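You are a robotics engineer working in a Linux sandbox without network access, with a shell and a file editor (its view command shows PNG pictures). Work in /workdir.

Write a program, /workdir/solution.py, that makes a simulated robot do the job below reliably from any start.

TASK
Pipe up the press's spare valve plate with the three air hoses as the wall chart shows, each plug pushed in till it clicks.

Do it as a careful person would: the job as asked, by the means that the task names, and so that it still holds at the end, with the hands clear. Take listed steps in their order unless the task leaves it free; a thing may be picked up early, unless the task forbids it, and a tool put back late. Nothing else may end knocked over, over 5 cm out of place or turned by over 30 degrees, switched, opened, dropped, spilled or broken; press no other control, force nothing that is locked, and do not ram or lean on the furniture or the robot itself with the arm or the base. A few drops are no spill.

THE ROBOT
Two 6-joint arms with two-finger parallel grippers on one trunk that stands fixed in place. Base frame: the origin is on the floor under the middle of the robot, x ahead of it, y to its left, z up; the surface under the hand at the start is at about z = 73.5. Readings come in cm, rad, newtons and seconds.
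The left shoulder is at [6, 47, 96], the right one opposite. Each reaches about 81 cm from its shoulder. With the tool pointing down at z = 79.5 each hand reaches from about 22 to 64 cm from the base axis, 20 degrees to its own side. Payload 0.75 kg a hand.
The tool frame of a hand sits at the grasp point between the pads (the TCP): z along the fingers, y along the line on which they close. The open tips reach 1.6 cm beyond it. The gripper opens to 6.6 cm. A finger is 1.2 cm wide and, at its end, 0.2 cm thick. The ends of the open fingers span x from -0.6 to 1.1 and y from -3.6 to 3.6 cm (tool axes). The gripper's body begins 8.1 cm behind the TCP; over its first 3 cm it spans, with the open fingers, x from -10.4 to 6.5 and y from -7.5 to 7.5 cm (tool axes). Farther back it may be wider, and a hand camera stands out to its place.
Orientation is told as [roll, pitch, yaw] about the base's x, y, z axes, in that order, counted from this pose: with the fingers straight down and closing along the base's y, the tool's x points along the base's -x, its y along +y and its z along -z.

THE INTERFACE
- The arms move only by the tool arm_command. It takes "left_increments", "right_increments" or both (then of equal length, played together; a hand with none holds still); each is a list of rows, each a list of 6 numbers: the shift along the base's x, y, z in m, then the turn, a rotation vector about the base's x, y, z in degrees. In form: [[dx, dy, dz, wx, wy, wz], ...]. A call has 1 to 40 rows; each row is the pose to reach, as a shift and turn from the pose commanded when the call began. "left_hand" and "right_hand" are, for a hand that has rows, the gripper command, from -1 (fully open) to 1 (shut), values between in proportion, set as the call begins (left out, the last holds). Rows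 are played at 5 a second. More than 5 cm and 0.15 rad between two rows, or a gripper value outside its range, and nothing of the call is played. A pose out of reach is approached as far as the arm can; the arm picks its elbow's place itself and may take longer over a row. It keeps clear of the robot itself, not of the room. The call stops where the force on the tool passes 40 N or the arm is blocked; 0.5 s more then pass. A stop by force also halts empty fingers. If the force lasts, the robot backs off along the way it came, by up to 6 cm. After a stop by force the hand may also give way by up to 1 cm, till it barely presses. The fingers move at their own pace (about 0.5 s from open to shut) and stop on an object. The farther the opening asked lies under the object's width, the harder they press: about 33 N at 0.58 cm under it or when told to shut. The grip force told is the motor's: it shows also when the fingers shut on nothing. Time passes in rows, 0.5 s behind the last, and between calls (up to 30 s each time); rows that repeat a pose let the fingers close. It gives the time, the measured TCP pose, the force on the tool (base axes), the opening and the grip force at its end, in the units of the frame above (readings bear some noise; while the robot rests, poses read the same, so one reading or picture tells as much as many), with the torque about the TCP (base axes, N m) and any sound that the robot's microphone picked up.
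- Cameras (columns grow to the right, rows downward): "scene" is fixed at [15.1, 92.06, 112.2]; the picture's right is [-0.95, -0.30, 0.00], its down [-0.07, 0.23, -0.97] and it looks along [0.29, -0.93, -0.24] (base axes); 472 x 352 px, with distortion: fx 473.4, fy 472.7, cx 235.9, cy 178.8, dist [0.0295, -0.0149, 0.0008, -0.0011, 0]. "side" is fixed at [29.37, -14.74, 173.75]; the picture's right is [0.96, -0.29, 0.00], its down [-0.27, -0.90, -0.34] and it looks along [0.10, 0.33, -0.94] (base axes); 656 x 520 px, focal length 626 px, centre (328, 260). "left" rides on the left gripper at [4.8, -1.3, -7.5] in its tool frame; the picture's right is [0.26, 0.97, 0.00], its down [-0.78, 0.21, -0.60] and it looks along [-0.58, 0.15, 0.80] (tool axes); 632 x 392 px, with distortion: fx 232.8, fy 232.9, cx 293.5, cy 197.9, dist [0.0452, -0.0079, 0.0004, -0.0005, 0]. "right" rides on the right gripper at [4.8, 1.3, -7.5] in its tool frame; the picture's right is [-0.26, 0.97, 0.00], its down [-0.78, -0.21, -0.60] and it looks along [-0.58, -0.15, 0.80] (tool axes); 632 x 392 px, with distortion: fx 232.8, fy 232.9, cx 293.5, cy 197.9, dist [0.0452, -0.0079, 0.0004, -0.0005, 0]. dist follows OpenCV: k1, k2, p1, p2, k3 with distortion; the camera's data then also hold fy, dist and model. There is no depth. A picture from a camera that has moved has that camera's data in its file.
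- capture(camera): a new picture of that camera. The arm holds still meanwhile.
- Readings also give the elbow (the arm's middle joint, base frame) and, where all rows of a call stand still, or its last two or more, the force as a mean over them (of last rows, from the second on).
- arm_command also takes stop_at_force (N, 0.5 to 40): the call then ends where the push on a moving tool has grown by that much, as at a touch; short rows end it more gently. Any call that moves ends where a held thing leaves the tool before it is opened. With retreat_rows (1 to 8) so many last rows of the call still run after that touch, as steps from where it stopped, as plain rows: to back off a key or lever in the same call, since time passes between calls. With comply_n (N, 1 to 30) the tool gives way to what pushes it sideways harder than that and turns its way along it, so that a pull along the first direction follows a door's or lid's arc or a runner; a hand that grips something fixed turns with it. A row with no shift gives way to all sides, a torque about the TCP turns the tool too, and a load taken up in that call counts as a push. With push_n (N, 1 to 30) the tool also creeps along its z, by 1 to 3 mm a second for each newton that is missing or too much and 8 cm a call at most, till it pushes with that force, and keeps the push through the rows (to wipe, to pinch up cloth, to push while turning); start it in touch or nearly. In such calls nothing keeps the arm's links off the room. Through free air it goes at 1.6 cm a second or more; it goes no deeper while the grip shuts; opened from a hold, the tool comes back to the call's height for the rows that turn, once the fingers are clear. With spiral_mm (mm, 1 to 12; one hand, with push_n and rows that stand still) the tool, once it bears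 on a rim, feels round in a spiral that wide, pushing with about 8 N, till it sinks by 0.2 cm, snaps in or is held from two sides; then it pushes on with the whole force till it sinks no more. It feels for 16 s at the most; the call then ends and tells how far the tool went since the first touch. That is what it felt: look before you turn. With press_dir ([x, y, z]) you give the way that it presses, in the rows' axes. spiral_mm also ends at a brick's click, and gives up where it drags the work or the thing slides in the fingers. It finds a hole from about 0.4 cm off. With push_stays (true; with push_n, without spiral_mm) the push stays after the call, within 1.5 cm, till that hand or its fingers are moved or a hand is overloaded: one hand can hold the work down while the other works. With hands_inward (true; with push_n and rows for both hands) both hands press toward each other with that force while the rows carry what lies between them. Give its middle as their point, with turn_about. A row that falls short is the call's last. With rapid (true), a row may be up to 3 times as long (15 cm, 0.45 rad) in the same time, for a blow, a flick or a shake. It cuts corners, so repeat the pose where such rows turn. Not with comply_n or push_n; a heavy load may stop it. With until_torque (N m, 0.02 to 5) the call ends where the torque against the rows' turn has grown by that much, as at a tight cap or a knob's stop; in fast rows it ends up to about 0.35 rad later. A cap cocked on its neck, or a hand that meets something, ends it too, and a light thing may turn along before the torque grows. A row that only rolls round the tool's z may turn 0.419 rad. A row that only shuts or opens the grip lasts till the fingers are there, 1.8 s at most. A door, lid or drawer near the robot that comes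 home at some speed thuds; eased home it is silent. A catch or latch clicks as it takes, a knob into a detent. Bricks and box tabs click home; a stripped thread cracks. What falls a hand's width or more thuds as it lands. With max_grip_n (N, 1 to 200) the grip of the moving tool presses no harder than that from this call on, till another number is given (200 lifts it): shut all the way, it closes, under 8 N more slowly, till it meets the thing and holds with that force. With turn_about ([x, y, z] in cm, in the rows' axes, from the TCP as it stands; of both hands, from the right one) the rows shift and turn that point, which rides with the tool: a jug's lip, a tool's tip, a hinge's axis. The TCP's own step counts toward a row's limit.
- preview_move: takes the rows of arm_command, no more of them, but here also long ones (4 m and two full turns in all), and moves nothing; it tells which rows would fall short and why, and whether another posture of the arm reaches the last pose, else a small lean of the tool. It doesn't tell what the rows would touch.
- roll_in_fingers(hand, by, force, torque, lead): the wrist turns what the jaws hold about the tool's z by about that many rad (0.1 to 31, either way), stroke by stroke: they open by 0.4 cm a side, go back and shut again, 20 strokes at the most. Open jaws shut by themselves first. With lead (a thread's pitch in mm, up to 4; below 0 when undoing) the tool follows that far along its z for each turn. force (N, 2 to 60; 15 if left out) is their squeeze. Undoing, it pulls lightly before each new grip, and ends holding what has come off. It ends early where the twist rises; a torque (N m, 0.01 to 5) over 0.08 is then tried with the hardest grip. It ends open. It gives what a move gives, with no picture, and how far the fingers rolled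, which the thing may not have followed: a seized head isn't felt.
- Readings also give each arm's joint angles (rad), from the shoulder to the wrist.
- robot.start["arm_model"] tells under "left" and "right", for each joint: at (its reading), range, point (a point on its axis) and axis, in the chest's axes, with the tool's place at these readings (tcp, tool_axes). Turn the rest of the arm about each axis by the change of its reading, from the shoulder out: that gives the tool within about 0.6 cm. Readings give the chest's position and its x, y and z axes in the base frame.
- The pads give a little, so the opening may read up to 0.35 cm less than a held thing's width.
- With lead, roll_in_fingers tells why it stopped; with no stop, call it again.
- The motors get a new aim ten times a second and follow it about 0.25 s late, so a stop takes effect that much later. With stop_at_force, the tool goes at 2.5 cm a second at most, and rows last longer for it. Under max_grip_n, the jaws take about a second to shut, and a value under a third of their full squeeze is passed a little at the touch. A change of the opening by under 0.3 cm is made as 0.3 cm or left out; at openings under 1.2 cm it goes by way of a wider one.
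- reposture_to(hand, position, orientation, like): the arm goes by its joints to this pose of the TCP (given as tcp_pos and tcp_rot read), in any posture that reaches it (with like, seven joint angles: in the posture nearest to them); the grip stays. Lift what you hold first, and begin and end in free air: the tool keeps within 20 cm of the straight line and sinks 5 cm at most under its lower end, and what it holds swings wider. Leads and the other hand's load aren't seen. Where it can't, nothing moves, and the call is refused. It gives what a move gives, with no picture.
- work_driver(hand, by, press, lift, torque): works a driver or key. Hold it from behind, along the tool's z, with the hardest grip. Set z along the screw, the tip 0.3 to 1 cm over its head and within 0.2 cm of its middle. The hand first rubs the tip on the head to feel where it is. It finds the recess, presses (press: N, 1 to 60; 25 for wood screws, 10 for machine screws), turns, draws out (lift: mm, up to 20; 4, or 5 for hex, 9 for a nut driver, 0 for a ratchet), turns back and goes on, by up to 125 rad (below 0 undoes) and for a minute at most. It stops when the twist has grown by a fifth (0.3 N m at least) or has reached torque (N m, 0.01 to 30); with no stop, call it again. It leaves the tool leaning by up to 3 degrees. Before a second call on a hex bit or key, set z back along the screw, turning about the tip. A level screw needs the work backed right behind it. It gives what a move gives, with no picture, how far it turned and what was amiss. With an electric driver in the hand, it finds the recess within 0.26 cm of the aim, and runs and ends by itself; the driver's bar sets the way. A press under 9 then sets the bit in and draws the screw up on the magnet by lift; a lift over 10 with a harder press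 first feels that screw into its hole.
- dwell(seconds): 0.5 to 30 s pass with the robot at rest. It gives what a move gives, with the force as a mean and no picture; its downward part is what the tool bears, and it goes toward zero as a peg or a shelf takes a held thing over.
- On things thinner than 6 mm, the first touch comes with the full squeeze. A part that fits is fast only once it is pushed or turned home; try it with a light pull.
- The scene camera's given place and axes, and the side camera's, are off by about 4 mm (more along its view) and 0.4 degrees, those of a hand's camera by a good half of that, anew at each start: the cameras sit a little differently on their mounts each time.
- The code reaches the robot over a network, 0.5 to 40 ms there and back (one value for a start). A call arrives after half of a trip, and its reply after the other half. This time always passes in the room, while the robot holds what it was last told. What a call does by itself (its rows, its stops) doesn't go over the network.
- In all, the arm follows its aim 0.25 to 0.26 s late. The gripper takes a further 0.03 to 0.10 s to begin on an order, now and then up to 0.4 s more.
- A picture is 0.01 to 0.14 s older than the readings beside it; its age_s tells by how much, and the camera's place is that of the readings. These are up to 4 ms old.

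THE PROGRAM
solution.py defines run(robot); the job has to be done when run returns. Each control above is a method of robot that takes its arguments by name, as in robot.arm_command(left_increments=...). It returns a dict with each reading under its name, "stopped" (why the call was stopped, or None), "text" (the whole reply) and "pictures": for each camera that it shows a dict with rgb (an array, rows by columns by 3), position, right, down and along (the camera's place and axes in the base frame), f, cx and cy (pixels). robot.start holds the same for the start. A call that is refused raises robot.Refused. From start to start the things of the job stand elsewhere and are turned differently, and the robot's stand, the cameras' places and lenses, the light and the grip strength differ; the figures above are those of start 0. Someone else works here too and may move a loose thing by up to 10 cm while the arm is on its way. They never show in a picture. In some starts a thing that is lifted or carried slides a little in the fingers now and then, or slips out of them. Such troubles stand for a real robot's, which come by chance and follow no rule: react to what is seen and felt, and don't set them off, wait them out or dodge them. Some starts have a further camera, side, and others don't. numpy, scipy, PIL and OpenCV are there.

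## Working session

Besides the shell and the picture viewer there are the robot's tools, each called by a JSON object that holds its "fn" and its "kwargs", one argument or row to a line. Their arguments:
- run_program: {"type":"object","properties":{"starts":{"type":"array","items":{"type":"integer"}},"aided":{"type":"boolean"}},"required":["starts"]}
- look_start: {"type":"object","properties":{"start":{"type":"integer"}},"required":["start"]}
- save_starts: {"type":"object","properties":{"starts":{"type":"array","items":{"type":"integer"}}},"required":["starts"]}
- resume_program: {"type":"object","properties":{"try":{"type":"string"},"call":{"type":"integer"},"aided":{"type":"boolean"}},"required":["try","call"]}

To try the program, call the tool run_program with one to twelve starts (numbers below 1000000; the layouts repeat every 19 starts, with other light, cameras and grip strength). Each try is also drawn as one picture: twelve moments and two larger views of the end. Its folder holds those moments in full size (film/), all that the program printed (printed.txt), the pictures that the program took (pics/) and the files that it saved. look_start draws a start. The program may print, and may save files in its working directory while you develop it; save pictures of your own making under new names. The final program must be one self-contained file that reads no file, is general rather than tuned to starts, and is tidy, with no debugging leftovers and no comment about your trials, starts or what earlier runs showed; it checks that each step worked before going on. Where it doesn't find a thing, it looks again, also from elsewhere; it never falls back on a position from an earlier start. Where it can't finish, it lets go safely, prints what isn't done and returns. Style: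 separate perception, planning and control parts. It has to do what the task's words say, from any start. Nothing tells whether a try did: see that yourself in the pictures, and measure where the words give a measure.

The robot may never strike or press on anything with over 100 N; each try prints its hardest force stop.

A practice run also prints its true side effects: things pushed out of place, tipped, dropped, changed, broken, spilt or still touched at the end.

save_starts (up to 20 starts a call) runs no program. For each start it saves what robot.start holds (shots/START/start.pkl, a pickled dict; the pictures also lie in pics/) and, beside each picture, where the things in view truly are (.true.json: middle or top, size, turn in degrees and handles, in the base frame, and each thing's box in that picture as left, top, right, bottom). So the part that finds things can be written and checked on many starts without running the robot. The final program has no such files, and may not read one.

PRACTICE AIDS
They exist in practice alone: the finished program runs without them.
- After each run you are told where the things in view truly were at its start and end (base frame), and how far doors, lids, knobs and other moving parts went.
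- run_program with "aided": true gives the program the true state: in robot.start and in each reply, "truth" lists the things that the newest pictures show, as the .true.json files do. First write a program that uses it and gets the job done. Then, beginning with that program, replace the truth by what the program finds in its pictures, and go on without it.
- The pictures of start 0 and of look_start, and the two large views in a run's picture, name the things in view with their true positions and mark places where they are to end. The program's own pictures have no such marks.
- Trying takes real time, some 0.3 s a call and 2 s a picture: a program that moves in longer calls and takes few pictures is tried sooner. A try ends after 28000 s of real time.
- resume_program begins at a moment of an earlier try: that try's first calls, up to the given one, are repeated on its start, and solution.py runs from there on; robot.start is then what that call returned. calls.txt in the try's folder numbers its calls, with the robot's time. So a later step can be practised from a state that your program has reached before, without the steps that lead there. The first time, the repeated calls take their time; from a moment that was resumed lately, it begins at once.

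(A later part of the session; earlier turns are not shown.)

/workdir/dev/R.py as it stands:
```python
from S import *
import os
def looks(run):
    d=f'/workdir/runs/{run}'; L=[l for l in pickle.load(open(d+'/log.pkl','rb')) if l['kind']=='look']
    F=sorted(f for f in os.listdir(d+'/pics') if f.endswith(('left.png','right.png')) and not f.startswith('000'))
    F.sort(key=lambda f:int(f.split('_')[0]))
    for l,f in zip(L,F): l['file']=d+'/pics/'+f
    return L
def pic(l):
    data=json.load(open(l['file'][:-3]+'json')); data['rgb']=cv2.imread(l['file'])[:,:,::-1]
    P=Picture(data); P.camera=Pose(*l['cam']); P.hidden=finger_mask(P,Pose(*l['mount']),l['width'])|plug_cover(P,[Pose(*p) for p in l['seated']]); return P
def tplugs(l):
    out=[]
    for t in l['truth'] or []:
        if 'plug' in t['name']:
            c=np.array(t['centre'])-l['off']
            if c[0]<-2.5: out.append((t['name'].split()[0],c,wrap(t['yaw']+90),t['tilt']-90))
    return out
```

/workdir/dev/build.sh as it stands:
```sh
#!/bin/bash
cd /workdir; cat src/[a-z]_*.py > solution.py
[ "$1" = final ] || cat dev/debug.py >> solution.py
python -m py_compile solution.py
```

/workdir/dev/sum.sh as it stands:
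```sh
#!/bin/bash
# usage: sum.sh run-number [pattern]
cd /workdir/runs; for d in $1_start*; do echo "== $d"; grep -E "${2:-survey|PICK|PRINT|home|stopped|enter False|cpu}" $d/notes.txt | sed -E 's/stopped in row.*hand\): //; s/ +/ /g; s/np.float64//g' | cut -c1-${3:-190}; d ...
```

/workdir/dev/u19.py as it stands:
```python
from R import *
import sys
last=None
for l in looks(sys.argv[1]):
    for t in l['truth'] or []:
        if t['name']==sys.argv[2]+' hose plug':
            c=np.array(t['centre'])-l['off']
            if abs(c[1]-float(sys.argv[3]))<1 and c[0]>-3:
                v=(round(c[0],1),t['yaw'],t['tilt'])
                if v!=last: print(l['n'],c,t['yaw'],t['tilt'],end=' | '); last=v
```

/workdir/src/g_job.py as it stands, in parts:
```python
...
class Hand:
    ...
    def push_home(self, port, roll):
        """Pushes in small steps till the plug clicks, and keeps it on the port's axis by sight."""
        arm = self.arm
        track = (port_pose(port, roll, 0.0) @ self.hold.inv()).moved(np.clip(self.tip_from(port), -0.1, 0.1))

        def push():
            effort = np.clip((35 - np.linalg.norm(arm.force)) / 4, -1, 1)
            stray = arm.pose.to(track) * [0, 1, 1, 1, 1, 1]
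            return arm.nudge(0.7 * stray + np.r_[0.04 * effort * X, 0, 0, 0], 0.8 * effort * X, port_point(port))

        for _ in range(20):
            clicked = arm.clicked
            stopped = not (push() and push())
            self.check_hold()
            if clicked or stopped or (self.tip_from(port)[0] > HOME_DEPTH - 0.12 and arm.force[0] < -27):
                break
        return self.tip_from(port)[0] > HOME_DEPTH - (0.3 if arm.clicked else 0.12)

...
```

```bash
cd /workdir; grep -vE "press|hold \[|sight" runs/015_start31/notes.txt | cut -c1-200;  awk -F'[][]' '$2>=102 && $2<=135' runs/014_start19/notes.txt | cut -c1-150 | grep -v press
```

```text
[  0] mount [ 4.88 -1.32 -7.81] 1.0
[  0] mount [ 4.7   1.43 -7.57] 0.9838709677419355
[  0] plate [50.66 13.97 74.09]
[ 12] survey 6 B/OUT/P/ROD b(-10.1 25.5 0.7|0 -3|0.57) b(-13.1 11.8 0.7|-19 2|0.49)
[ 13] DRAG blue [-13.14  11.84   0.75] left tilt 0 skew 0 cost 2.4 [-19.42  13.29   0.75] -11 -> [-26.94  10.55   0.75] 5
[ 22]    grip 0.0 tcp [-19.28  13.22   1.52] F [-0.4  0.4  1.2] w 0.44
[ 26]    grip 2.8 tcp [-26.45  10.58   2.45] F [ 0.6 -1.1 -1.9] w 2.77
[ 31] survey 2 B/OUT/P/ROD b(-20.1 10.3 0.7|0 -6|0.81) b(-17.5 21.2 0.7|3 -6|0.78)
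[ 32] PICK blue [-20.06  10.27   0.73] 0 left tilt 25 skew 0 cost 0.8 -> CAP None
[ 41]    grip 0.0 tcp [-21.19  10.49   1.84] F [-1.   0.9  1.6] w 1.37
[ 43]   picked plug [-20.17  10.3    3.12  -3.19  -2.25] F [ 3.9 -5.8 -7.7] w 1.33 true [-20.18  10.2    3.18  -3.     0.  ]
[ 46] INSERT CAP (np.float64(0.08068976849715423), 0)
[ 57]    enter True plug [-2.27 -8.03  4.39  0.27 -0.5 ] F [-9.9 11.6  3.3] w 1.33 true [-2.38 -8.    4.5   1.    0.  ]
[ 83]    >> None snap
[ 87]    home True
[ 89]    grip 2.8 tcp [-2.13 -7.97  5.59] F [-3.4  4.7  0.5] w 2.74
[ 94] survey 2 B/CAP/OUT/P/ROD b(-19.7 9.9 0.7|78 -3|0.72)
[ 95] PICK blue [-19.66   9.86   0.73] 79 left tilt 20 skew 0 cost 0.0 -> A None
[ 97]    no plate fit
[ 99]    no plate fit
[101]    no plate fit
[104]    grip 0.0 tcp [-19.94   8.76   1.77] F [-0.2  0.9  0.3] w 1.29
[106]    no plate fit
[106]   picked plug [-19.79   9.93   2.79  80.84  -3.45] F [ 3.6 -4.9 -6.1] w 1.29 true [-19.78   9.8    2.82  80.     1.  ]
[109] INSERT A (0.0, 0)
[128]    enter True plug [-2.33  7.    4.34 -0.32 -0.84] F [-7.6  5.6  1.3] w 1.29 true [-2.38  7.    4.47  0.    0.  ]
[156]    >> None snap
[161]    home True
[163]    grip 2.8 tcp [-2.14  6.95  5.49] F [-0.5  0.4 -0.2] w 2.77
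[168] survey 2 A/B/CAP/OUT/P/ROD 
[171]    DEPTH OUT 0.02 [np.float64(0.0)]
[174]    DEPTH P -0.02 [np.float64(0.0)]
[177]    DEPTH A 0.02 [np.float64(0.0)]
[180]    DEPTH B 0.01 [np.float64(0.0)]
[183]    DEPTH CAP 0.03 [np.float64(0.0)]
[187]    DEPTH ROD 0.03 [np.float64(0.0)]
[190] PRINT All six plugs are home.
[190] cpu 20.870160526
[102]    grip 0.0 tcp [-2.41 21.98  5.44] F [-9.8   1.91  3.2 ] w 1.35
[103]    hold [-0.63 -0.01  1.4 ] 20.0 plug [-1.36 22.06  4.36 -0.33  0.14] F [-9.8  1.9  3.2] w 1.35 true [-1.38 22.    4.47 -1.    1.  ] 52
[106]    hold [-0.64 -0.01  1.41] 19.2 plug [-1.35 22.06  4.37 -0.21  0.71] F [-12.2   2.1   3.5] w 1.35 true [-1.38 22.    4.5   0.    1.  ] 52
[109]    hold [-0.64 -0.01  1.4 ] 19.0 plug [-1.34 22.02  4.36  0.16  0.92] F [-13.8   2.1   5.5] w 1.35 true [-1.38 22.    4.47  0.    1.  ] 53
[112]    hold [-0.62 -0.    1.38] 19.2 plug [-1.3  22.05  4.38 -0.15  0.8 ] F [-11.5  -0.3   3.9] w 1.35 true [-1.28 22.    4.47  0.    1.  ] 53
[115]    hold [-0.64 -0.    1.4 ] 18.7 plug [-1.2  22.03  4.36  0.27  1.33] F [-13.5   0.4   3.5] w 1.35 true [-1.28 22.    4.47  0.    1.  ] 54
[118]    hold [-0.62 -0.    1.38] 19.5 plug [-1.18 22.03  4.38  0.47  0.5 ] F [-20.7   3.3   4.9] w 1.35 true [-1.18 22.    4.47  0.    1.  ] 54
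[121]    hold [-0.62 -0.    1.39] 19.2 plug [-1.18 22.03  4.38  0.21  0.67] F [-23.9   2.    3. ] w 1.35 true [-1.18 22.    4.47  0.    1.  ] 54
[124]    hold [-0.62 -0.    1.39] 19.1 plug [-1.17 22.04  4.38  0.07  0.71] F [-26.3   1.6   5.5] w 1.35 true [-1.18 22.    4.47  0.    1.  ] 54
[127]    hold [-0.62 -0.01  1.39] 19.1 plug [-1.16 22.04  4.37  0.37  0.6 ] F [-25.1  -1.3   9.6] w 1.35 true [-1.18 22.    4.47  0.    1.  ] 54
[130]    hold [-0.44 -0.    1.3 ] 19.5 plug [-1.18 22.05  4.38  0.04  0.86] F [-23.1  -1.5   8.1] w 1.35 true [-1.18 22.    4.47  0.    1.  ] 53
[133]    hold [-0.43 -0.    1.29] 19.5 plug [-1.18 22.04  4.39  0.15  0.51] F [-31.    2.3   4. ] w 1.32 true [-1.18 22.    4.47  0.    1.  ] 53
[133]    home True
[135]    grip 2.8 tcp [-2.03 21.96  5.46] F [-0.4  0.9 -0.3] w 2.83
```

View /workdir/runs/014_start19/film.png

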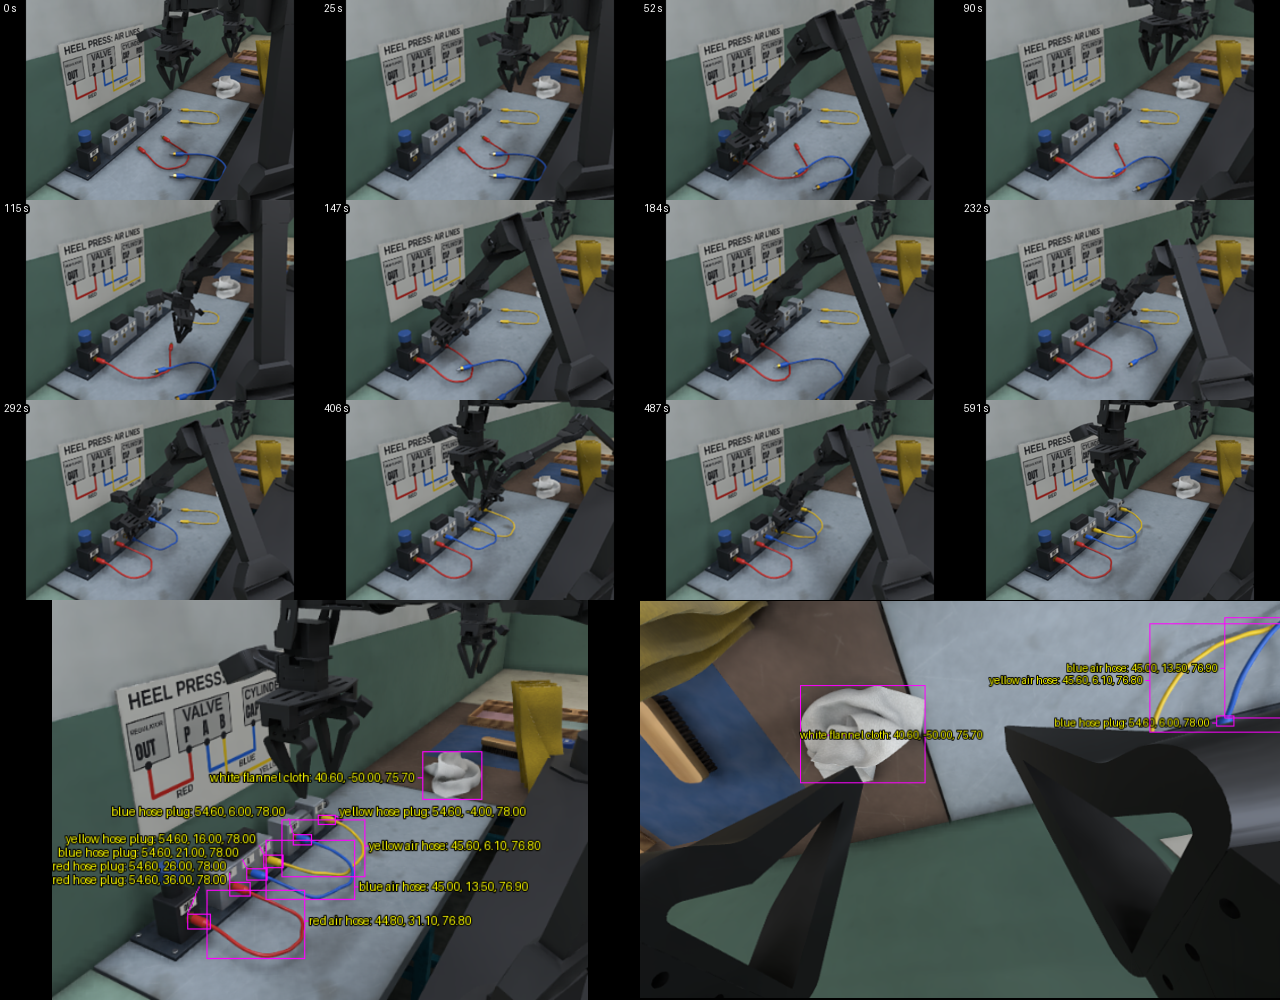

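```bash
cd /workdir; sed -i 's/arm.force\[0\] < -27/arm.force[0] < -22/' src/g_job.py; dev/build.sh
```

```text
(no output)
```

{"fn": "run_program", "kwargs": {
  "starts": [35,36,37,38,39,40,41,42,43,44,45,46],
  "aided": true
}}

```text
start 35: the program ran to its end; ended at 578 s after 504 calls; force stops 0; side effects: none; picture: runs/016_start35/film.png
truly, at the start (base frame, cm): red air hose middle [38.0, 13.5, 73.9]; red hose plug middle [47.9, 19.0, 74.2], turned -91.0 degrees; red hose plug middle [47.8, 8.0, 74.2], turned -91.0 degrees; blue air hose middle [29.0, 28.7, 73.9]; blue hose plug middle [39.1, 33.8, 74.2], turned -92.0 degrees; blue hose plug middle [38.7, 22.8, 74.2], turned -92.0 degrees; yellow air hose middle [33.2, -5.1, 73.9]; yellow hose plug middle [44.3, -7.1, 74.2], turned -130.0 degrees; yellow hose plug middle [37.2, -15.6, 74.2], turned -130.0 degrees; cork filler middle [23.5, 49.8, 75.1], turned 0.0 degrees
truly, at the end (base frame, cm): red air hose middle [44.8, 26.0, 77.0]; red hose plug middle [54.6, 31.0, 78.0], turned -90.0 degrees; red hose plug middle [54.6, 21.0, 78.0], turned -90.0 degrees; blue air hose middle [45.1, 8.2, 76.7]; blue hose plug middle [54.6, 16.0, 78.0], turned -89.0 degrees; blue hose plug middle [54.6, 1.0, 78.0], turned -89.0 degrees; yellow air hose middle [45.2, 1.4, 77.3]; yellow hose plug middle [54.6, 11.0, 78.0], turned -90.0 degrees; yellow hose plug middle [53.9, -8.9, 78.1], turned -94.0 degrees; cork filler middle [23.5, 49.8, 75.1], turned 0.0 degrees; white flannel cloth middle [40.6, -55.0, 75.7], its own corners [[40.2, -55.7, 73.6], [48.8, -64.8, 73.6], [40.6, -61.0, 79.6], [38.1, -41.5, 73.6]], 30% lying open; chestnut lift middle [30.1, 58.5, 75.2], turned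 0.0 degrees; ribbed heel tip middle [22.5, 58.5, 75.3], turned -90.0 degrees; soling parts board middle [18.5, 60.0, 74.2], turned -90.0 degrees
[504] All six plugs are home.

start 36: the program ran to its end; ended at 571 s after 494 calls; force stops 0; side effects: none; picture: runs/016_start36/film.png
truly, at the start (base frame, cm): red air hose middle [35.6, 12.5, 74.1]; red hose plug middle [46.7, 17.5, 74.2], turned -91.0 degrees; red hose plug middle [44.0, 4.8, 74.3], turned -102.0 degrees; blue air hose middle [26.2, 21.2, 73.9]; blue hose plug middle [35.6, 27.5, 74.2], turned -83.0 degrees; blue hose plug middle [36.4, 17.3, 74.3], turned -82.0 degrees; yellow air hose middle [38.8, 2.8, 73.9]; yellow hose plug middle [46.8, 10.5, 74.2], turned -77.0 degrees; yellow hose plug middle [50.0, -0.6, 74.2], turned -80.0 degrees
truly, at the end (base frame, cm): red air hose middle [44.8, 31.1, 76.9]; red hose plug middle [54.6, 36.0, 78.0], turned -90.0 degrees; red hose plug middle [54.6, 26.0, 78.0], turned -90.0 degrees; blue air hose middle [45.0, 13.4, 77.0]; blue hose plug middle [54.6, 21.0, 78.0], turned -90.0 degrees; blue hose plug middle [54.6, 6.0, 78.0], turned -90.0 degrees; yellow air hose middle [45.6, 6.1, 76.9]; yellow hose plug middle [54.6, 16.0, 78.0], turned -89.0 degrees; yellow hose plug middle [54.6, -3.9, 78.0], turned -92.0 degrees; white flannel cloth middle [40.6, -50.0, 75.7], its own corners [[40.2, -50.7, 73.6], [48.8, -59.7, 73.6], [40.6, -56.0, 79.6], [38.1, -36.5, 73.6]], 30% lying open; cork filler middle [23.5, 54.8, 75.1], turned 0.0 degrees; chestnut lift middle [30.1, 63.5, 75.2], turned 0.0 degrees; ribbed heel tip middle [22.5, 63.5, 75.3], turned -90.0 degrees
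[494] All six plugs are home.

start 37: the program ran to its end; ended at 584 s after 494 calls; force stops 0; side effects: none; picture: runs/016_start37/film.png
truly, at the start (base frame, cm): red air hose middle [36.4, 15.0, 73.9]; red hose plug middle [47.7, 14.2, 74.2], turned -124.0 degrees; red hose plug middle [41.6, 5.0, 74.2], turned -123.0 degrees; blue air hose middle [29.7, 19.1, 74.1]; blue hose plug middle [39.7, 24.2, 74.2], turned -90.0 degrees; blue hose plug middle [39.4, 14.7, 74.3], turned -84.0 degrees; yellow air hose middle [36.7, -8.6, 73.9]; yellow hose plug middle [45.5, -1.6, 74.2], turned -81.0 degrees; yellow hose plug middle [47.3, -12.5, 74.2], turned -81.0 degrees; cork filler middle [23.5, 49.8, 75.1], turned 0.0 degrees
truly, at the end (base frame, cm): red air hose middle [44.8, 26.1, 76.9]; red hose plug middle [54.6, 31.0, 78.0], turned -90.0 degrees; red hose plug middle [54.6, 21.0, 78.0], turned -90.0 degrees; blue air hose middle [45.1, 8.4, 76.7]; blue hose plug middle [54.6, 16.0, 78.0], turned -90.0 degrees; blue hose plug middle [54.6, 1.0, 78.0], turned -91.0 degrees; yellow air hose middle [45.6, 1.1, 77.2]; yellow hose plug middle [54.6, 11.0, 78.0], turned -89.0 degrees; yellow hose plug middle [54.6, -8.9, 78.0], turned -91.0 degrees; cork filler middle [23.5, 49.8, 75.1], turned 0.0 degrees; white flannel cloth middle [40.6, -55.0, 75.7], its own corners [[40.2, -55.7, 73.6], [48.8, -64.7, 73.6], [40.6, -61.0, 79.6], [38.1, -41.5, 73.6]], 30% lying open; chestnut lift middle [30.1, 58.5, 75.2], turned 0.0 degrees; ribbed heel tip middle [22.5, 58.5, 75.3], turned -90.0 degrees; soling parts board middle [18.5, 60.0, 74.2], turned -90.0 degrees
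[494] All six plugs are home.

start 38: the program ran to its end; ended at 583 s after 494 calls; force stops 0; side effects: none; picture: runs/016_start38/film.png
truly, at the start (base frame, cm): red air hose middle [38.1, 19.1, 73.9]; red hose plug middle [49.3, 20.6, 74.2], turned -112.0 degrees; red hose plug middle [45.2, 10.4, 74.2], turned -112.0 degrees; blue air hose middle [25.7, 17.4, 73.8]; blue hose plug middle [32.0, 26.7, 74.2], turned -64.0 degrees; blue hose plug middle [37.1, 17.0, 74.3], turned -62.0 degrees; yellow air hose middle [38.1, -13.6, 73.9]; yellow hose plug middle [44.8, -4.5, 74.2], turned -65.0 degrees; yellow hose plug middle [49.4, -14.5, 74.2], turned -65.0 degrees
truly, at the end (base frame, cm): red air hose middle [44.8, 31.0, 77.0]; red hose plug middle [54.6, 36.0, 78.0], turned -90.0 degrees; red hose plug middle [54.6, 26.0, 78.0], turned -90.0 degrees; blue air hose middle [45.1, 13.4, 76.6]; blue hose plug middle [54.6, 21.0, 78.0], turned -90.0 degrees; blue hose plug middle [54.6, 6.0, 78.0], turned -91.0 degrees; yellow air hose middle [45.5, 6.0, 77.2]; yellow hose plug middle [54.6, 15.9, 78.0], turned -89.0 degrees; yellow hose plug middle [54.6, -3.9, 78.0], turned -93.0 degrees; white flannel cloth middle [40.6, -50.0, 75.7], its own corners [[40.2, -50.7, 73.6], [48.8, -59.8, 73.6], [40.6, -56.0, 79.6], [38.1, -36.5, 73.6]], 30% lying open
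[494] All six plugs are home.

start 39: the program ran to its end; ended at 636 s after 568 calls; force stops 1, the hardest at 40 N; side effects: none; picture: runs/016_start39/film.png
truly, at the start (base frame, cm): red air hose middle [39.8, 20.5, 73.9]; red hose plug middle [49.0, 27.0, 74.2], turned -84.0 degrees; red hose plug middle [50.1, 16.1, 74.2], turned -84.0 degrees; blue air hose middle [28.3, 27.1, 73.9]; blue hose plug middle [38.2, 32.8, 74.2], turned -90.0 degrees; blue hose plug middle [38.0, 20.7, 74.3], turned -94.0 degrees; yellow air hose middle [37.6, 2.5, 73.9]; yellow hose plug middle [48.7, 4.2, 74.2], turned -110.0 degrees; yellow hose plug middle [44.9, -6.1, 74.2], turned -110.0 degrees
truly, at the end (base frame, cm): red air hose middle [44.8, 26.1, 76.8]; red hose plug middle [54.6, 31.0, 78.0], turned -90.0 degrees; red hose plug middle [54.6, 21.0, 78.0], turned -90.0 degrees; blue air hose middle [45.0, 8.5, 76.9]; blue hose plug middle [54.6, 16.0, 78.0], turned -90.0 degrees; blue hose plug middle [54.6, 1.0, 78.0], turned -90.0 degrees; yellow air hose middle [45.7, 1.0, 76.6]; yellow hose plug middle [54.6, 11.0, 78.0], turned -89.0 degrees; yellow hose plug middle [54.6, -9.0, 78.0], turned -91.0 degrees; cork filler middle [23.5, 49.8, 75.1], turned 0.0 degrees; white flannel cloth middle [40.6, -55.0, 75.7], its own corners [[40.2, -55.7, 73.6], [48.8, -64.8, 73.6], [40.6, -61.0, 79.6], [38.1, -41.5, 73.6]], 30% lying open; chestnut lift middle [30.1, 58.5, 75.2], turned 0.0 degrees; ribbed heel tip middle [22.5, 58.5, 75.3], turned -90.0 degrees; soling parts board middle [18.5, 60.0, 74.2], turned -90.0 degrees
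[277] the yellow plug did not click into ROD
[568] All six plugs are home.

start 40: the program ran to its end; ended at 624 s after 530 calls; force stops 0; side effects: none; picture: runs/016_start40/film.png
truly, at the start (base frame, cm): red air hose middle [32.2, 28.2, 73.9]; red hose plug middle [42.3, 33.2, 74.2], turned -93.0 degrees; red hose plug middle [41.8, 22.2, 74.2], turned -93.0 degrees; blue air hose middle [29.9, 40.4, 74.1]; blue hose plug middle [41.1, 39.6, 74.2], turned -122.0 degrees; blue hose plug middle [35.7, 31.0, 74.3], turned -119.0 degrees; yellow air hose middle [28.7, -11.1, 73.9]; yellow hose plug middle [33.6, -0.9, 74.2], turned -55.0 degrees; yellow hose plug middle [39.9, -10.0, 74.2], turned -55.0 degrees; cork filler middle [18.5, 54.8, 75.1], turned 0.0 degrees
truly, at the end (base frame, cm): red air hose middle [39.8, 31.2, 76.9]; red hose plug middle [49.6, 36.0, 78.0], turned -90.0 degrees; red hose plug middle [49.6, 26.0, 78.0], turned -90.0 degrees; blue air hose middle [40.0, 13.5, 76.9]; blue hose plug middle [49.6, 21.0, 78.0], turned -91.0 degrees; blue hose plug middle [49.6, 6.0, 78.0], turned -90.0 degrees; yellow air hose middle [40.7, 6.0, 76.9]; yellow hose plug middle [49.6, 16.0, 78.0], turned -89.0 degrees; yellow hose plug middle [49.6, -4.0, 78.0], turned -91.0 degrees; white flannel cloth middle [35.6, -50.0, 75.7], its own corners [[35.2, -50.7, 73.6], [43.8, -59.7, 73.6], [35.6, -56.0, 79.6], [33.1, -36.5, 73.6]], 30% lying open; cork filler middle [18.5, 54.8, 75.1], turned 0.0 degrees; chestnut lift middle [25.1, 63.5, 75.2], turned 0.0 degrees
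[530] All six plugs are home.

start 41: the program ran to its end; ended at 521 s after 446 calls; force stops 0; side effects: none; picture: runs/016_start41/film.png
truly, at the start (base frame, cm): red air hose middle [36.9, 21.0, 73.9]; red hose plug middle [47.7, 24.3, 74.2], turned -102.0 degrees; red hose plug middle [45.4, 13.5, 74.2], turned -102.0 degrees; blue air hose middle [26.5, 23.7, 73.9]; blue hose plug middle [36.1, 30.3, 74.2], turned -83.0 degrees; blue hose plug middle [36.6, 18.4, 74.3], turned -88.0 degrees; yellow air hose middle [30.7, -1.5, 73.9]; yellow hose plug middle [35.5, 8.7, 74.2], turned -54.0 degrees; yellow hose plug middle [41.9, -0.2, 74.2], turned -54.0 degrees
truly, at the end (base frame, cm): red air hose middle [44.8, 36.1, 76.9]; red hose plug middle [54.6, 41.0, 78.0], turned -90.0 degrees; red hose plug middle [54.6, 31.0, 78.0], turned -90.0 degrees; blue air hose middle [45.1, 18.5, 76.7]; blue hose plug middle [54.6, 26.0, 78.0], turned -90.0 degrees; blue hose plug middle [54.6, 11.0, 78.0], turned -90.0 degrees; yellow air hose middle [45.6, 11.0, 77.2]; yellow hose plug middle [54.6, 21.0, 78.0], turned -89.0 degrees; yellow hose plug middle [54.6, 1.0, 78.0], turned -91.0 degrees; white flannel cloth middle [40.6, -45.0, 75.7], its own corners [[40.2, -45.7, 73.6], [48.8, -54.7, 73.6], [40.6, -51.0, 79.6], [38.1, -31.5, 73.6]], 30% lying open; cork filler middle [23.5, 59.8, 75.1], turned 0.0 degrees
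[446] All six plugs are home.

start 42: the program ran to its end; ended at 611 s after 498 calls; force stops 0; side effects: none; picture: runs/016_start42/film.png
truly, at the start (base frame, cm): red air hose middle [29.3, 5.1, 73.9]; red hose plug middle [37.8, 12.4, 74.2], turned -78.0 degrees; red hose plug middle [40.0, 1.8, 74.2], turned -79.0 degrees; blue air hose middle [29.8, 35.0, 73.9]; blue hose plug middle [41.0, 36.1, 74.2], turned -114.0 degrees; blue hose plug middle [36.6, 26.0, 74.2], turned -114.0 degrees; yellow air hose middle [31.4, -2.3, 74.4]; yellow hose plug middle [42.2, -7.2, 74.3], turned -141.0 degrees; yellow hose plug middle [32.1, -13.4, 74.2], turned -145.0 degrees; cork filler middle [18.5, 49.8, 75.1], turned 0.0 degrees
truly, at the end (base frame, cm): red air hose middle [39.8, 26.0, 76.9]; red hose plug middle [49.6, 31.0, 78.0], turned -90.0 degrees; red hose plug middle [49.6, 21.0, 78.0], turned -90.0 degrees; blue air hose middle [40.1, 8.4, 76.6]; blue hose plug middle [49.6, 16.0, 78.0], turned -90.0 degrees; blue hose plug middle [49.6, 1.0, 78.0], turned -90.0 degrees; yellow air hose middle [40.6, 1.0, 77.1]; yellow hose plug middle [49.6, 11.0, 78.0], turned -89.0 degrees; yellow hose plug middle [49.6, -8.9, 78.0], turned -91.0 degrees; cork filler middle [18.5, 49.8, 75.1], turned 0.0 degrees; white flannel cloth middle [35.6, -55.0, 75.7], its own corners [[35.2, -55.7, 73.6], [43.8, -64.7, 73.6], [35.6, -61.0, 79.6], [33.1, -41.5, 73.6]], 30% lying open; chestnut lift middle [25.1, 58.5, 75.2], turned 0.0 degrees; soling parts board middle [13.5, 60.0, 74.2], turned -90.0 degrees
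[498] All six plugs are home.

start 43: the program ran to its end; ended at 569 s after 480 calls; force stops 0; side effects: none; picture: runs/016_start43/film.png
truly, at the start (base frame, cm): red air hose middle [32.6, 10.0, 74.1]; red hose plug middle [42.7, 13.7, 74.3], turned -100.0 degrees; red hose plug middle [42.1, 4.5, 74.2], turned -91.0 degrees; blue air hose middle [37.4, 20.6, 73.9]; blue hose plug middle [42.0, 31.0, 74.2], turned -53.0 degrees; blue hose plug middle [48.6, 22.1, 74.2], turned -53.0 degrees; yellow air hose middle [33.2, -12.8, 73.9]; yellow hose plug middle [38.6, -2.9, 74.2], turned -58.0 degrees; yellow hose plug middle [44.5, -12.2, 74.2], turned -58.0 degrees
truly, at the end (base frame, cm): red air hose middle [44.8, 26.0, 76.9]; red hose plug middle [54.6, 31.0, 78.0], turned -90.0 degrees; red hose plug middle [54.6, 21.0, 78.0], turned -90.0 degrees; blue air hose middle [45.1, 8.4, 76.6]; blue hose plug middle [54.6, 16.0, 78.0], turned -90.0 degrees; blue hose plug middle [54.6, 1.0, 78.0], turned -90.0 degrees; yellow air hose middle [45.6, 1.1, 77.2]; yellow hose plug middle [54.6, 11.0, 78.0], turned -89.0 degrees; yellow hose plug middle [54.6, -9.0, 78.0], turned -91.0 degrees; cork filler middle [23.5, 49.8, 75.1], turned 0.0 degrees; white flannel cloth middle [40.6, -55.0, 75.7], its own corners [[40.2, -55.7, 73.6], [48.8, -64.8, 73.6], [40.6, -61.0, 79.6], [38.1, -41.5, 73.6]], 30% lying open; chestnut lift middle [30.1, 58.5, 75.2], turned 0.0 degrees; ribbed heel tip middle [22.5, 58.5, 75.3], turned -90.0 degrees; soling parts board middle [18.5, 60.0, 74.2], turned -90.0 degrees
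[480] All six plugs are home.

start 44: the program ran to its end; ended at 808 s after 728 calls; force stops 2, the hardest at 40 N; side effects: none; picture: runs/016_start44/film.png
truly, at the start (base frame, cm): red air hose middle [33.1, 18.2, 73.9]; red hose plug middle [41.2, 26.1, 74.2], turned -75.0 degrees; red hose plug middle [44.1, 15.5, 74.2], turned -75.0 degrees; blue air hose middle [24.8, 28.8, 74.0]; blue hose plug middle [35.9, 31.5, 74.2], turned -105.0 degrees; blue hose plug middle [32.6, 20.2, 74.3], turned -110.0 degrees; yellow air hose middle [32.0, -18.8, 73.9]; yellow hose plug middle [38.8, -9.8, 74.2], turned -67.0 degrees; yellow hose plug middle [43.2, -19.9, 74.2], turned -67.0 degrees
truly, at the end (base frame, cm): red air hose middle [39.7, 26.0, 77.0]; red hose plug middle [49.6, 31.0, 78.0], turned -90.0 degrees; red hose plug middle [49.5, 21.0, 78.0], turned -90.0 degrees; blue air hose middle [40.0, 8.4, 77.0]; blue hose plug middle [49.6, 16.0, 78.0], turned -90.0 degrees; blue hose plug middle [49.6, 1.0, 78.0], turned -91.0 degrees; yellow air hose middle [40.5, 1.0, 76.9]; yellow hose plug middle [49.4, 10.9, 78.0], turned -88.0 degrees; yellow hose plug middle [49.6, -8.9, 78.0], turned -92.0 degrees; white flannel cloth middle [35.6, -55.0, 75.7], its own corners [[35.2, -55.7, 73.6], [43.8, -64.8, 73.6], [35.6, -61.0, 79.6], [33.1, -41.5, 73.6]], 30% lying open; soling parts board middle [13.5, 60.0, 74.2], turned -90.0 degrees
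[728] All six plugs are home.

start 45: the program ran to its end; ended at 595 s after 523 calls; force stops 1, the hardest at 40 N; side effects: none; picture: runs/016_start45/film.png
truly, at the start (base frame, cm): red air hose middle [23.6, 4.1, 74.1]; red hose plug middle [29.5, 13.2, 74.3], turned -62.0 degrees; red hose plug middle [34.3, 5.4, 74.2], turned -54.0 degrees; blue air hose middle [26.2, 12.0, 73.9]; blue hose plug middle [33.0, 20.8, 74.2], turned -67.0 degrees; blue hose plug middle [37.5, 10.8, 74.2], turned -67.0 degrees; yellow air hose middle [27.2, -10.2, 73.9]; yellow hose plug middle [34.4, -1.6, 74.2], turned -69.0 degrees; yellow hose plug middle [38.3, -11.8, 74.2], turned -69.0 degrees
truly, at the end (base frame, cm): red air hose middle [34.8, 26.1, 76.9]; red hose plug middle [44.6, 31.0, 78.0], turned -90.0 degrees; red hose plug middle [44.6, 21.0, 78.0], turned -90.0 degrees; blue air hose middle [35.1, 8.4, 76.7]; blue hose plug middle [44.6, 16.0, 78.0], turned -90.0 degrees; blue hose plug middle [44.6, 1.0, 78.0], turned -90.0 degrees; yellow air hose middle [35.6, 1.1, 77.2]; yellow hose plug middle [44.6, 11.0, 78.0], turned -89.0 degrees; yellow hose plug middle [44.6, -9.0, 78.0], turned -91.0 degrees; white flannel cloth middle [30.6, -55.0, 75.7], its own corners [[30.2, -55.7, 73.6], [38.8, -64.8, 73.6], [30.6, -61.0, 79.6], [28.1, -41.5, 73.6]], 30% lying open; chestnut lift middle [20.1, 58.5, 75.2], turned 0.0 degrees; soling parts board middle [8.5, 60.0, 74.2], turned -90.0 degrees
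[523] All six plugs are home.

start 46: the program ran to its end; ended at 585 s after 482 calls; force stops 0; side effects: none; picture: runs/016_start46/film.png
truly, at the start (base frame, cm): red air hose middle [31.8, 14.9, 74.1]; red hose plug middle [42.1, 18.6, 74.2], turned -100.0 degrees; red hose plug middle [41.1, 8.9, 74.3], turned -95.0 degrees; blue air hose middle [31.6, 34.5, 73.9]; blue hose plug middle [42.5, 37.5, 74.2], turned -104.0 degrees; blue hose plug middle [39.9, 26.8, 74.2], turned -104.0 degrees; yellow air hose middle [34.4, 7.8, 73.9]; yellow hose plug middle [44.1, 13.6, 74.2], turned -88.0 degrees; yellow hose plug middle [44.4, 2.6, 74.2], turned -88.0 degrees
truly, at the end (base frame, cm): red air hose middle [39.8, 31.0, 77.0]; red hose plug middle [49.6, 36.0, 78.0], turned -89.0 degrees; red hose plug middle [49.6, 26.0, 78.0], turned -90.0 degrees; blue air hose middle [40.0, 13.3, 77.0]; blue hose plug middle [49.6, 21.0, 78.0], turned -89.0 degrees; blue hose plug middle [49.6, 6.0, 78.0], turned -90.0 degrees; yellow air hose middle [40.6, 6.0, 76.9]; yellow hose plug middle [49.6, 15.9, 78.0], turned -88.0 degrees; yellow hose plug middle [49.6, -3.9, 78.0], turned -92.0 degrees; white flannel cloth middle [35.6, -50.0, 75.7], its own corners [[35.2, -50.7, 73.6], [43.8, -59.8, 73.6], [35.6, -56.0, 79.6], [33.1, -36.5, 73.6]], 30% lying open; chestnut lift middle [25.1, 63.5, 75.2], turned 0.0 degrees
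[482] All six plugs are home.
```

```bash
cd /workdir; tail -32 runs/016_start35/notes.txt | cut -c1-170 | grep -v press; dev/sum.sh 016 "DEPTH|stopped|DRAG|enter False|home False" 110 | grep -vE "DEPTH \w+ -?0.0[0-6]? \[\(-?0.0\)\]"
```

```text
[464]    DEPTH A 0.02 [np.float64(0.0)]
[467]    DEPTH B 0.03 [np.float64(0.0)]
[470]    DEPTH CAP -0.2 [np.float64(-0.2)]
[472]    DEPTH CAP -0.2 [np.float64(-0.2)]
[474]    DEPTH CAP -0.21 [np.float64(-0.2)]
[476]    grip 0.0 tcp [-2.8  -7.79  5.32] F [-4.3  3.8  2.8] w 1.35
[477]    hold [-0.55 -0.01  1.66] 39.5 plug [-1.31 -7.96  4.4  -0.9   0.87] F [-4.3  3.8  2.8] w 1.35 true [-1.38 -8.    4.5  -1.    0.  ] 114
[480]    hold [-0.56 -0.    1.67] 39.0 plug [-1.27 -8.02  4.43  0.3   0.33] F [-9.   6.3  4.5] w 1.35 true [-1.38 -8.    4.53  1.   -1.  ] 109
[483]    hold [-0.55  0.    1.66] 39.1 plug [-1.27 -8.04  4.42  0.68  0.44] F [-9.2  3.1  5.1] w 1.32 true [-1.38 -8.    4.53  1.    0.  ] 111
[486]    hold [-0.55  0.    1.66] 39.1 plug [-1.24 -8.03  4.42  0.5   0.44] F [-9.9  0.9  4.6] w 1.32 true [-1.38 -8.    4.53  1.    0.  ] 110
[489]    hold [-0.56  0.    1.66] 39.0 plug [-1.22 -8.02  4.43  0.84  0.06] F [-16.    9.4   2.1] w 1.32 true [-1.38 -8.    4.53  1.   -1.  ] 109
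[490]    >> None snap
[492]    hold [-0.55  0.    1.65] 39.0 plug [-1.17 -8.04  4.43  1.    0.02] F [-13.2   2.1   2.4] w 1.32 true [-1.28 -8.    4.53  1.   -1.  ] 110
[495]    hold [-0.54 -0.    1.63] 39.3 plug [-1.09 -8.04  4.43  1.29  0.17] F [-14.    0.8   1.3] w 1.32 true [-1.18 -8.    4.53  1.    0.  ] 111
[495]    home True
[497]    grip 2.8 tcp [-2.51 -7.92  5.37] F [ 0.5 -1.7  0.9] w 2.82
[501]    no plate fit
[501]    DEPTH ROD 0.88 [np.float64(-0.7)]
[504] PRINT All six plugs are home.
[504] cpu 43.717549093
== 016_start35
[ 56] enter False plug [-2.5 21.76 4.23 -0.98 -0.12] F [-20.2 2.8 3.3] w 1.35 true [-2.58 21.8 4.4 -1. -1. ]
[470] DEPTH CAP -0.2 [(-0.2)]
[472] DEPTH CAP -0.2 [(-0.2)]
[474] DEPTH CAP -0.21 [(-0.2)]
[501] DEPTH ROD 0.88 [(-0.7)]
== 016_start36
[ 33] enter False plug [-2.47 21.84 4.29 -0.74 1.12] F [-21.8 2.5 3.8] w 1.37 true [-2.58 21.8 4.4 -1. 0. ]
[340] enter False plug [-2.51 -8.32 4.36 0.01 0.03] F [-23. 11.9 3.6] w 1.33 true [-2.58 -8.3 4.4 0. 1. ]
[487] DEPTH CAP 0.07 [(0.0)]
[491] DEPTH ROD 0.11 [(0.0)]
== 016_start37
[287] enter False plug [-2.53 6.79 4.55 0.01 -1.58] F [-18.4 4.6 3.5] w 1.28 true [-2.58 6.8 4.7 0. 1. ]
== 016_start38
[ 80] DRAG blue [-17.24 12.99 0.73] left tilt 0 skew 0 cost 1.5 [-20.28 6.19 0.75] 67 -> [-22.78 1.86 0.75] 64
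== 016_start39
[ 78] DRAG blue [-13.73 20.16 0.74] left tilt 0 skew 0 cost 2.3 [-21.05 15.94 0.75] 30 -> [-27.18 10.79 0.75] 
[228] >> the force on the tool passed its limit at 40 N (the readings are from after the stop); the commanded 
[229] home False
[249] enter False plug [ -2.47 -17.72 4.12 0.34 -0.2 ] F [-16.9 -4. 3.3] w 1.28 true [ -2.58 -17.7 4.2 0. -1. 
[273] enter False plug [ -2.47 -17.69 4.38 0.28 0.15] F [-20.4 -6.7 5.2] w 1.28 true [ -2.58 -17.7 4.5 0. 0. ]
== 016_start40
[115] enter False plug [ -2.53 -18.1 4.11 -0.4 -0.15] F [-16.4 8.4 3.2] w 1.3 true [ -2.58 -18.1 4.2 0. 0. ]
== 016_start41
[ 79] DRAG blue [-16.5 14.49 0.73] left tilt 0 skew 0 cost 2.0 [-19.55 7.72 0.75] 62 -> [-23.55 0.79 0.75] 63
[443] DEPTH ROD 0.07 [(0.0)]
== 016_start42
== 016_start43
== 016_start44
[ 66] enter False plug [-2.45 1.9 4.22 0.46 -0.06] F [-19.1 9.2 4.1] w 1.36 true [-2.58 1.9 4.32 1. -1. ]
[221] >> the force on the tool passed its limit at 40 N (the readings are from after the stop); the commanded 
[222] home False
[297] >> the force on the tool passed its limit at 40 N (the readings are from after the stop); the commanded 
[298] home False
[688] DEPTH P -0.03 [(-0.1)]
[694] DEPTH B 0.44 [(-0.2)]
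[701] DEPTH ROD -0.18 [(-0.2)]
[703] DEPTH ROD -0.19 [(-0.2)]
[705] DEPTH ROD -0.19 [(-0.2)]
== 016_start45
[ 60] enter False plug [-2.48 21.9 4.42 -0.26 0.25] F [-17.4 1.3 4.5] w 1.32 true [-2.58 21.9 4.6 0. 2. ]
[451] >> the force on the tool passed its limit at 40 N (the readings are from after the stop); the commanded 
[452] home False
== 016_start46
```

```bash
cd /workdir/dev; python u19.py 016_start35 blue -8 | tr '|' '\n' | tail -7 | tr '\n' '|'; echo; python u19.py 016_start35 yellow -18 | tr '|' '\n' | tail -6| tr '\n' '|'; echo; for a in "yellow 2" "yellow -18" "red 12"; do python u19.py 016_start44 $a | tr '|' '\n' | tail -7| tr '\n' '|'; echo; done; cd ..; grep -E "survey|PICK|PRINT|home|snap" runs/016_start35/notes.txt | cut -c1-150 | tail -22;  grep -E "survey|PICK|PRINT|home|snap" runs/016_start44/notes.txt | cut -c1-150
```

```text
 436 [-1.38 -8.    4.5 ] -91.0 90 | 480 [-1.38 -8.    4.5 ] -89.0 89 | 483 [-1.38 -8.    4.5 ] -89.0 90 | 489 [-1.38 -8.    4.5 ] -89.0 89 | 492 [-1.28 -8.    4.5 ] -89.0 89 | 495 [-1.18 -8.    4.5 ] -89.0 90 | 
 436 [ -2.18 -18.     4.6 ] -92.0 88 | 439 [ -1.98 -18.     4.6 ] -91.0 88 | 442 [ -1.88 -18.     4.6 ] -92.0 87 | 445 [ -1.88 -18.     4.6 ] -93.0 86 | 454 [ -1.88 -17.9    4.6 ] -94.0 88 | 
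 135 [-1.48  2.    4.6 ] -90.0 87 | 138 [-1.38  2.    4.6 ] -90.0 87 | 144 [-1.38  2.    4.5 ] -90.0 89 | 157 [-1.38  2.    4.5 ] -90.0 90 | 160 [-1.38  2.    4.5 ] -89.0 90 | 234 [-1.38  1.9   4.5 ] -88.0 90 | 
 352 [ -1.38 -18.     4.6 ] -91.0 88 | 358 [ -1.38 -17.9    4.5 ] -91.0 90 | 708 [ -1.38 -18.     4.5 ] -89.0 90 | 711 [ -1.38 -18.     4.6 ] -91.0 88 | 714 [ -1.38 -18.     4.6 ] -92.0 88 | 720 [ -1.18 -17.9    4.5 ] -92.0 89 | 
 520 [-1.78 12.    4.5 ] -89.0 90 | 523 [-1.68 12.    4.5 ] -90.0 90 | 526 [-1.68 12.    4.5 ] -90.0 89 | 529 [-1.28 12.    4.5 ] -90.0 90 | 532 [-1.28 12.    4.5 ] -90.0 89 | 538 [-1.28 12.    4.5 ] -90.0 90 | 
[114] survey 2 OUT r(-9.3 4.9 0.7|-39 -2|0.63) b(-20.6 22.1 0.7|16 -4|0.71) b(-19.6 13.3 0.7|25 -2|0.64) y(-18.3 -24.7 0.7|-39 -2|0.92) y(-11.3 -16.2 
[115] PICK red [-9.25  4.92  0.74] -40 left tilt 20 skew 0 cost 0.1 -> P None
[172]    >> None snap
[176]    home True
[183] survey 2 OUT/P b(-20.6 22.1 0.7|16 -5|0.77) b(-19.3 13.6 0.7|27 -3|0.76) y(-18.3 -24.7 0.7|-39 -2|0.90) y(-11.3 -16.2 0.7|-39 -2|0.80)
[184] PICK blue [-19.33  13.64   0.74] 27 left tilt 30 skew 0 cost 2.1 -> CAP None
[247]    home True
[254] survey 2 CAP/OUT/P b(-23.6 8.5 0.7|93 -4|0.80) y(-18.3 -24.7 0.7|-39 -2|0.91) y(-11.3 -16.2 0.7|-39 -2|0.76)
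[255] PICK blue [-23.56   8.54   0.73] 93 left tilt 20 skew 0 cost 0.0 -> A None
[311]    >> None snap
[313]    home True
[320] survey 2 A/CAP/OUT/P y(-18.3 -24.7 0.7|-39 -2|0.91) y(-11.3 -16.2 0.7|-39 -2|0.79)
[321] PICK yellow [-11.29 -16.17   0.75] -39 left tilt 30 skew 0 cost 1.0 -> B None
[373]    >> None snap
[378]    home True
[385] survey 2 A/B/CAP/OUT/P y(-14.6 -17.1 0.7|-62 -4|0.87)
[386] PICK yellow [-14.57 -17.06   0.74] -62 right tilt 20 skew 0 cost 1.4 -> ROD None
[448]    home True
[455] survey 2 A/B/CAP/OUT/P/ROD 
[490]    >> None snap
[495]    home True
[504] PRINT All six plugs are home.
[ 12] survey 6  r(-9.6 17.1 0.7|15 -1|0.74) r(-6.6 6.6 0.7|16 -3|0.69) b(-14.9 22.6 0.7|-11 -5|0.71) b(-18.0 11.5 0.8|-24 2|0.64) y(-11.9 -18.9 0.7|19
[ 13] PICK yellow [-11.93 -18.91   0.73] 20 right tilt 15 skew 0 cost 0.0 -> B (array([-15.  , -16.  ,   0.75]), -30)
[ 35] survey 2  r(-9.6 17.1 0.7|15 -2|0.71) r(-6.7 6.5 0.7|13 -2|0.64) b(-18.2 11.2 0.7|-20 -4|0.79) b(-14.9 22.6 0.7|-14 -3|0.74) y(-16.4 -24.1 0.7|-
[ 36] PICK yellow [-14.73 -15.32   0.74] -27 left tilt 25 skew 0 cost 0.1 -> B None
[138]    home True
[145] survey 2 B r(-9.6 17.1 0.7|14 -2|0.67) r(-6.7 6.5 0.7|14 -2|0.65) b(-18.2 11.2 0.7|-19 -4|0.83) b(-14.9 22.6 0.7|-14 -4|0.78) y(-11.9 -15.5 0.7|
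[146] PICK yellow [-11.9  -15.46   0.75] -48 right tilt 20 skew 0 cost 0.5 -> ROD None
[222]    home False
[298]    home False
[352]    home True
[359] survey 2 B/ROD r(-9.6 17.1 0.7|15 -2|0.73) r(-6.7 6.5 0.7|14 -2|0.65) b(-18.2 11.2 0.7|-20 -4|0.81) b(-14.9 22.6 0.7|-14 -3|0.76)
[360] PICK blue [-14.86  22.61   0.74] -15 left tilt 0 skew 0 cost 0.2 -> A (array([-15.  ,  26.  ,   0.75]), 30)
[382] survey 2 B/ROD r(-9.6 17.1 0.7|15 -2|0.68) r(-6.7 6.4 0.7|14 -1|0.66) b(-17.7 11.1 0.7|-12 -4|0.77) b(-15.3 25.2 0.7|5 -3|0.76)
[383] PICK red [-9.57 17.11  0.74] 15 left tilt 20 skew 0 cost 0.2 -> OUT None
[444]    >> None snap
[446]    home True
[453] survey 2 B/OUT/ROD r(-6.3 6.6 0.7|-22 -2|0.66) b(-15.3 25.3 0.7|1 -3|0.79) b(-12.5 18.3 0.7|17 -3|0.70)
[454] PICK blue [-12.54  18.28   0.74] 18 left tilt 15 skew 0 cost 0.0 -> CAP (array([-21.5 ,  18.  ,   0.75]), 30)
[476] survey 2 B/OUT/ROD r(-6.3 6.5 0.7|-26 -2|0.66) b(-20.2 23.5 0.7|1 -4|0.86) b(-20.5 16.8 0.7|19 -4|0.80)
[477] PICK red [-6.3   6.5   0.74] -26 left tilt 20 skew 0 cost 0.1 -> P None
[528]    >> None snap
[532]    home True
[539] survey 2 B/OUT/P/ROD b(-20.2 23.5 0.7|1 -4|0.85) b(-20.5 16.9 0.7|19 -4|0.81)
[540] PICK blue [-20.51  16.88   0.74] 20 left tilt 30 skew 0 cost 0.9 -> CAP None
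[603]    >> None snap
[607]    home True
[614] survey 2 B/CAP/OUT/P/ROD b(-21.8 9.1 0.8|90 1|0.83)
[615] PICK blue [-21.79   9.1    0.75] 90 left tilt 20 skew 0 cost 0.0 -> A None
[673]    >> None snap
[675]    home True
[682] survey 2 A/B/CAP/OUT/P/ROD 
[718]    >> None snap
[723]    home True
[728] PRINT All six plugs are home.
```

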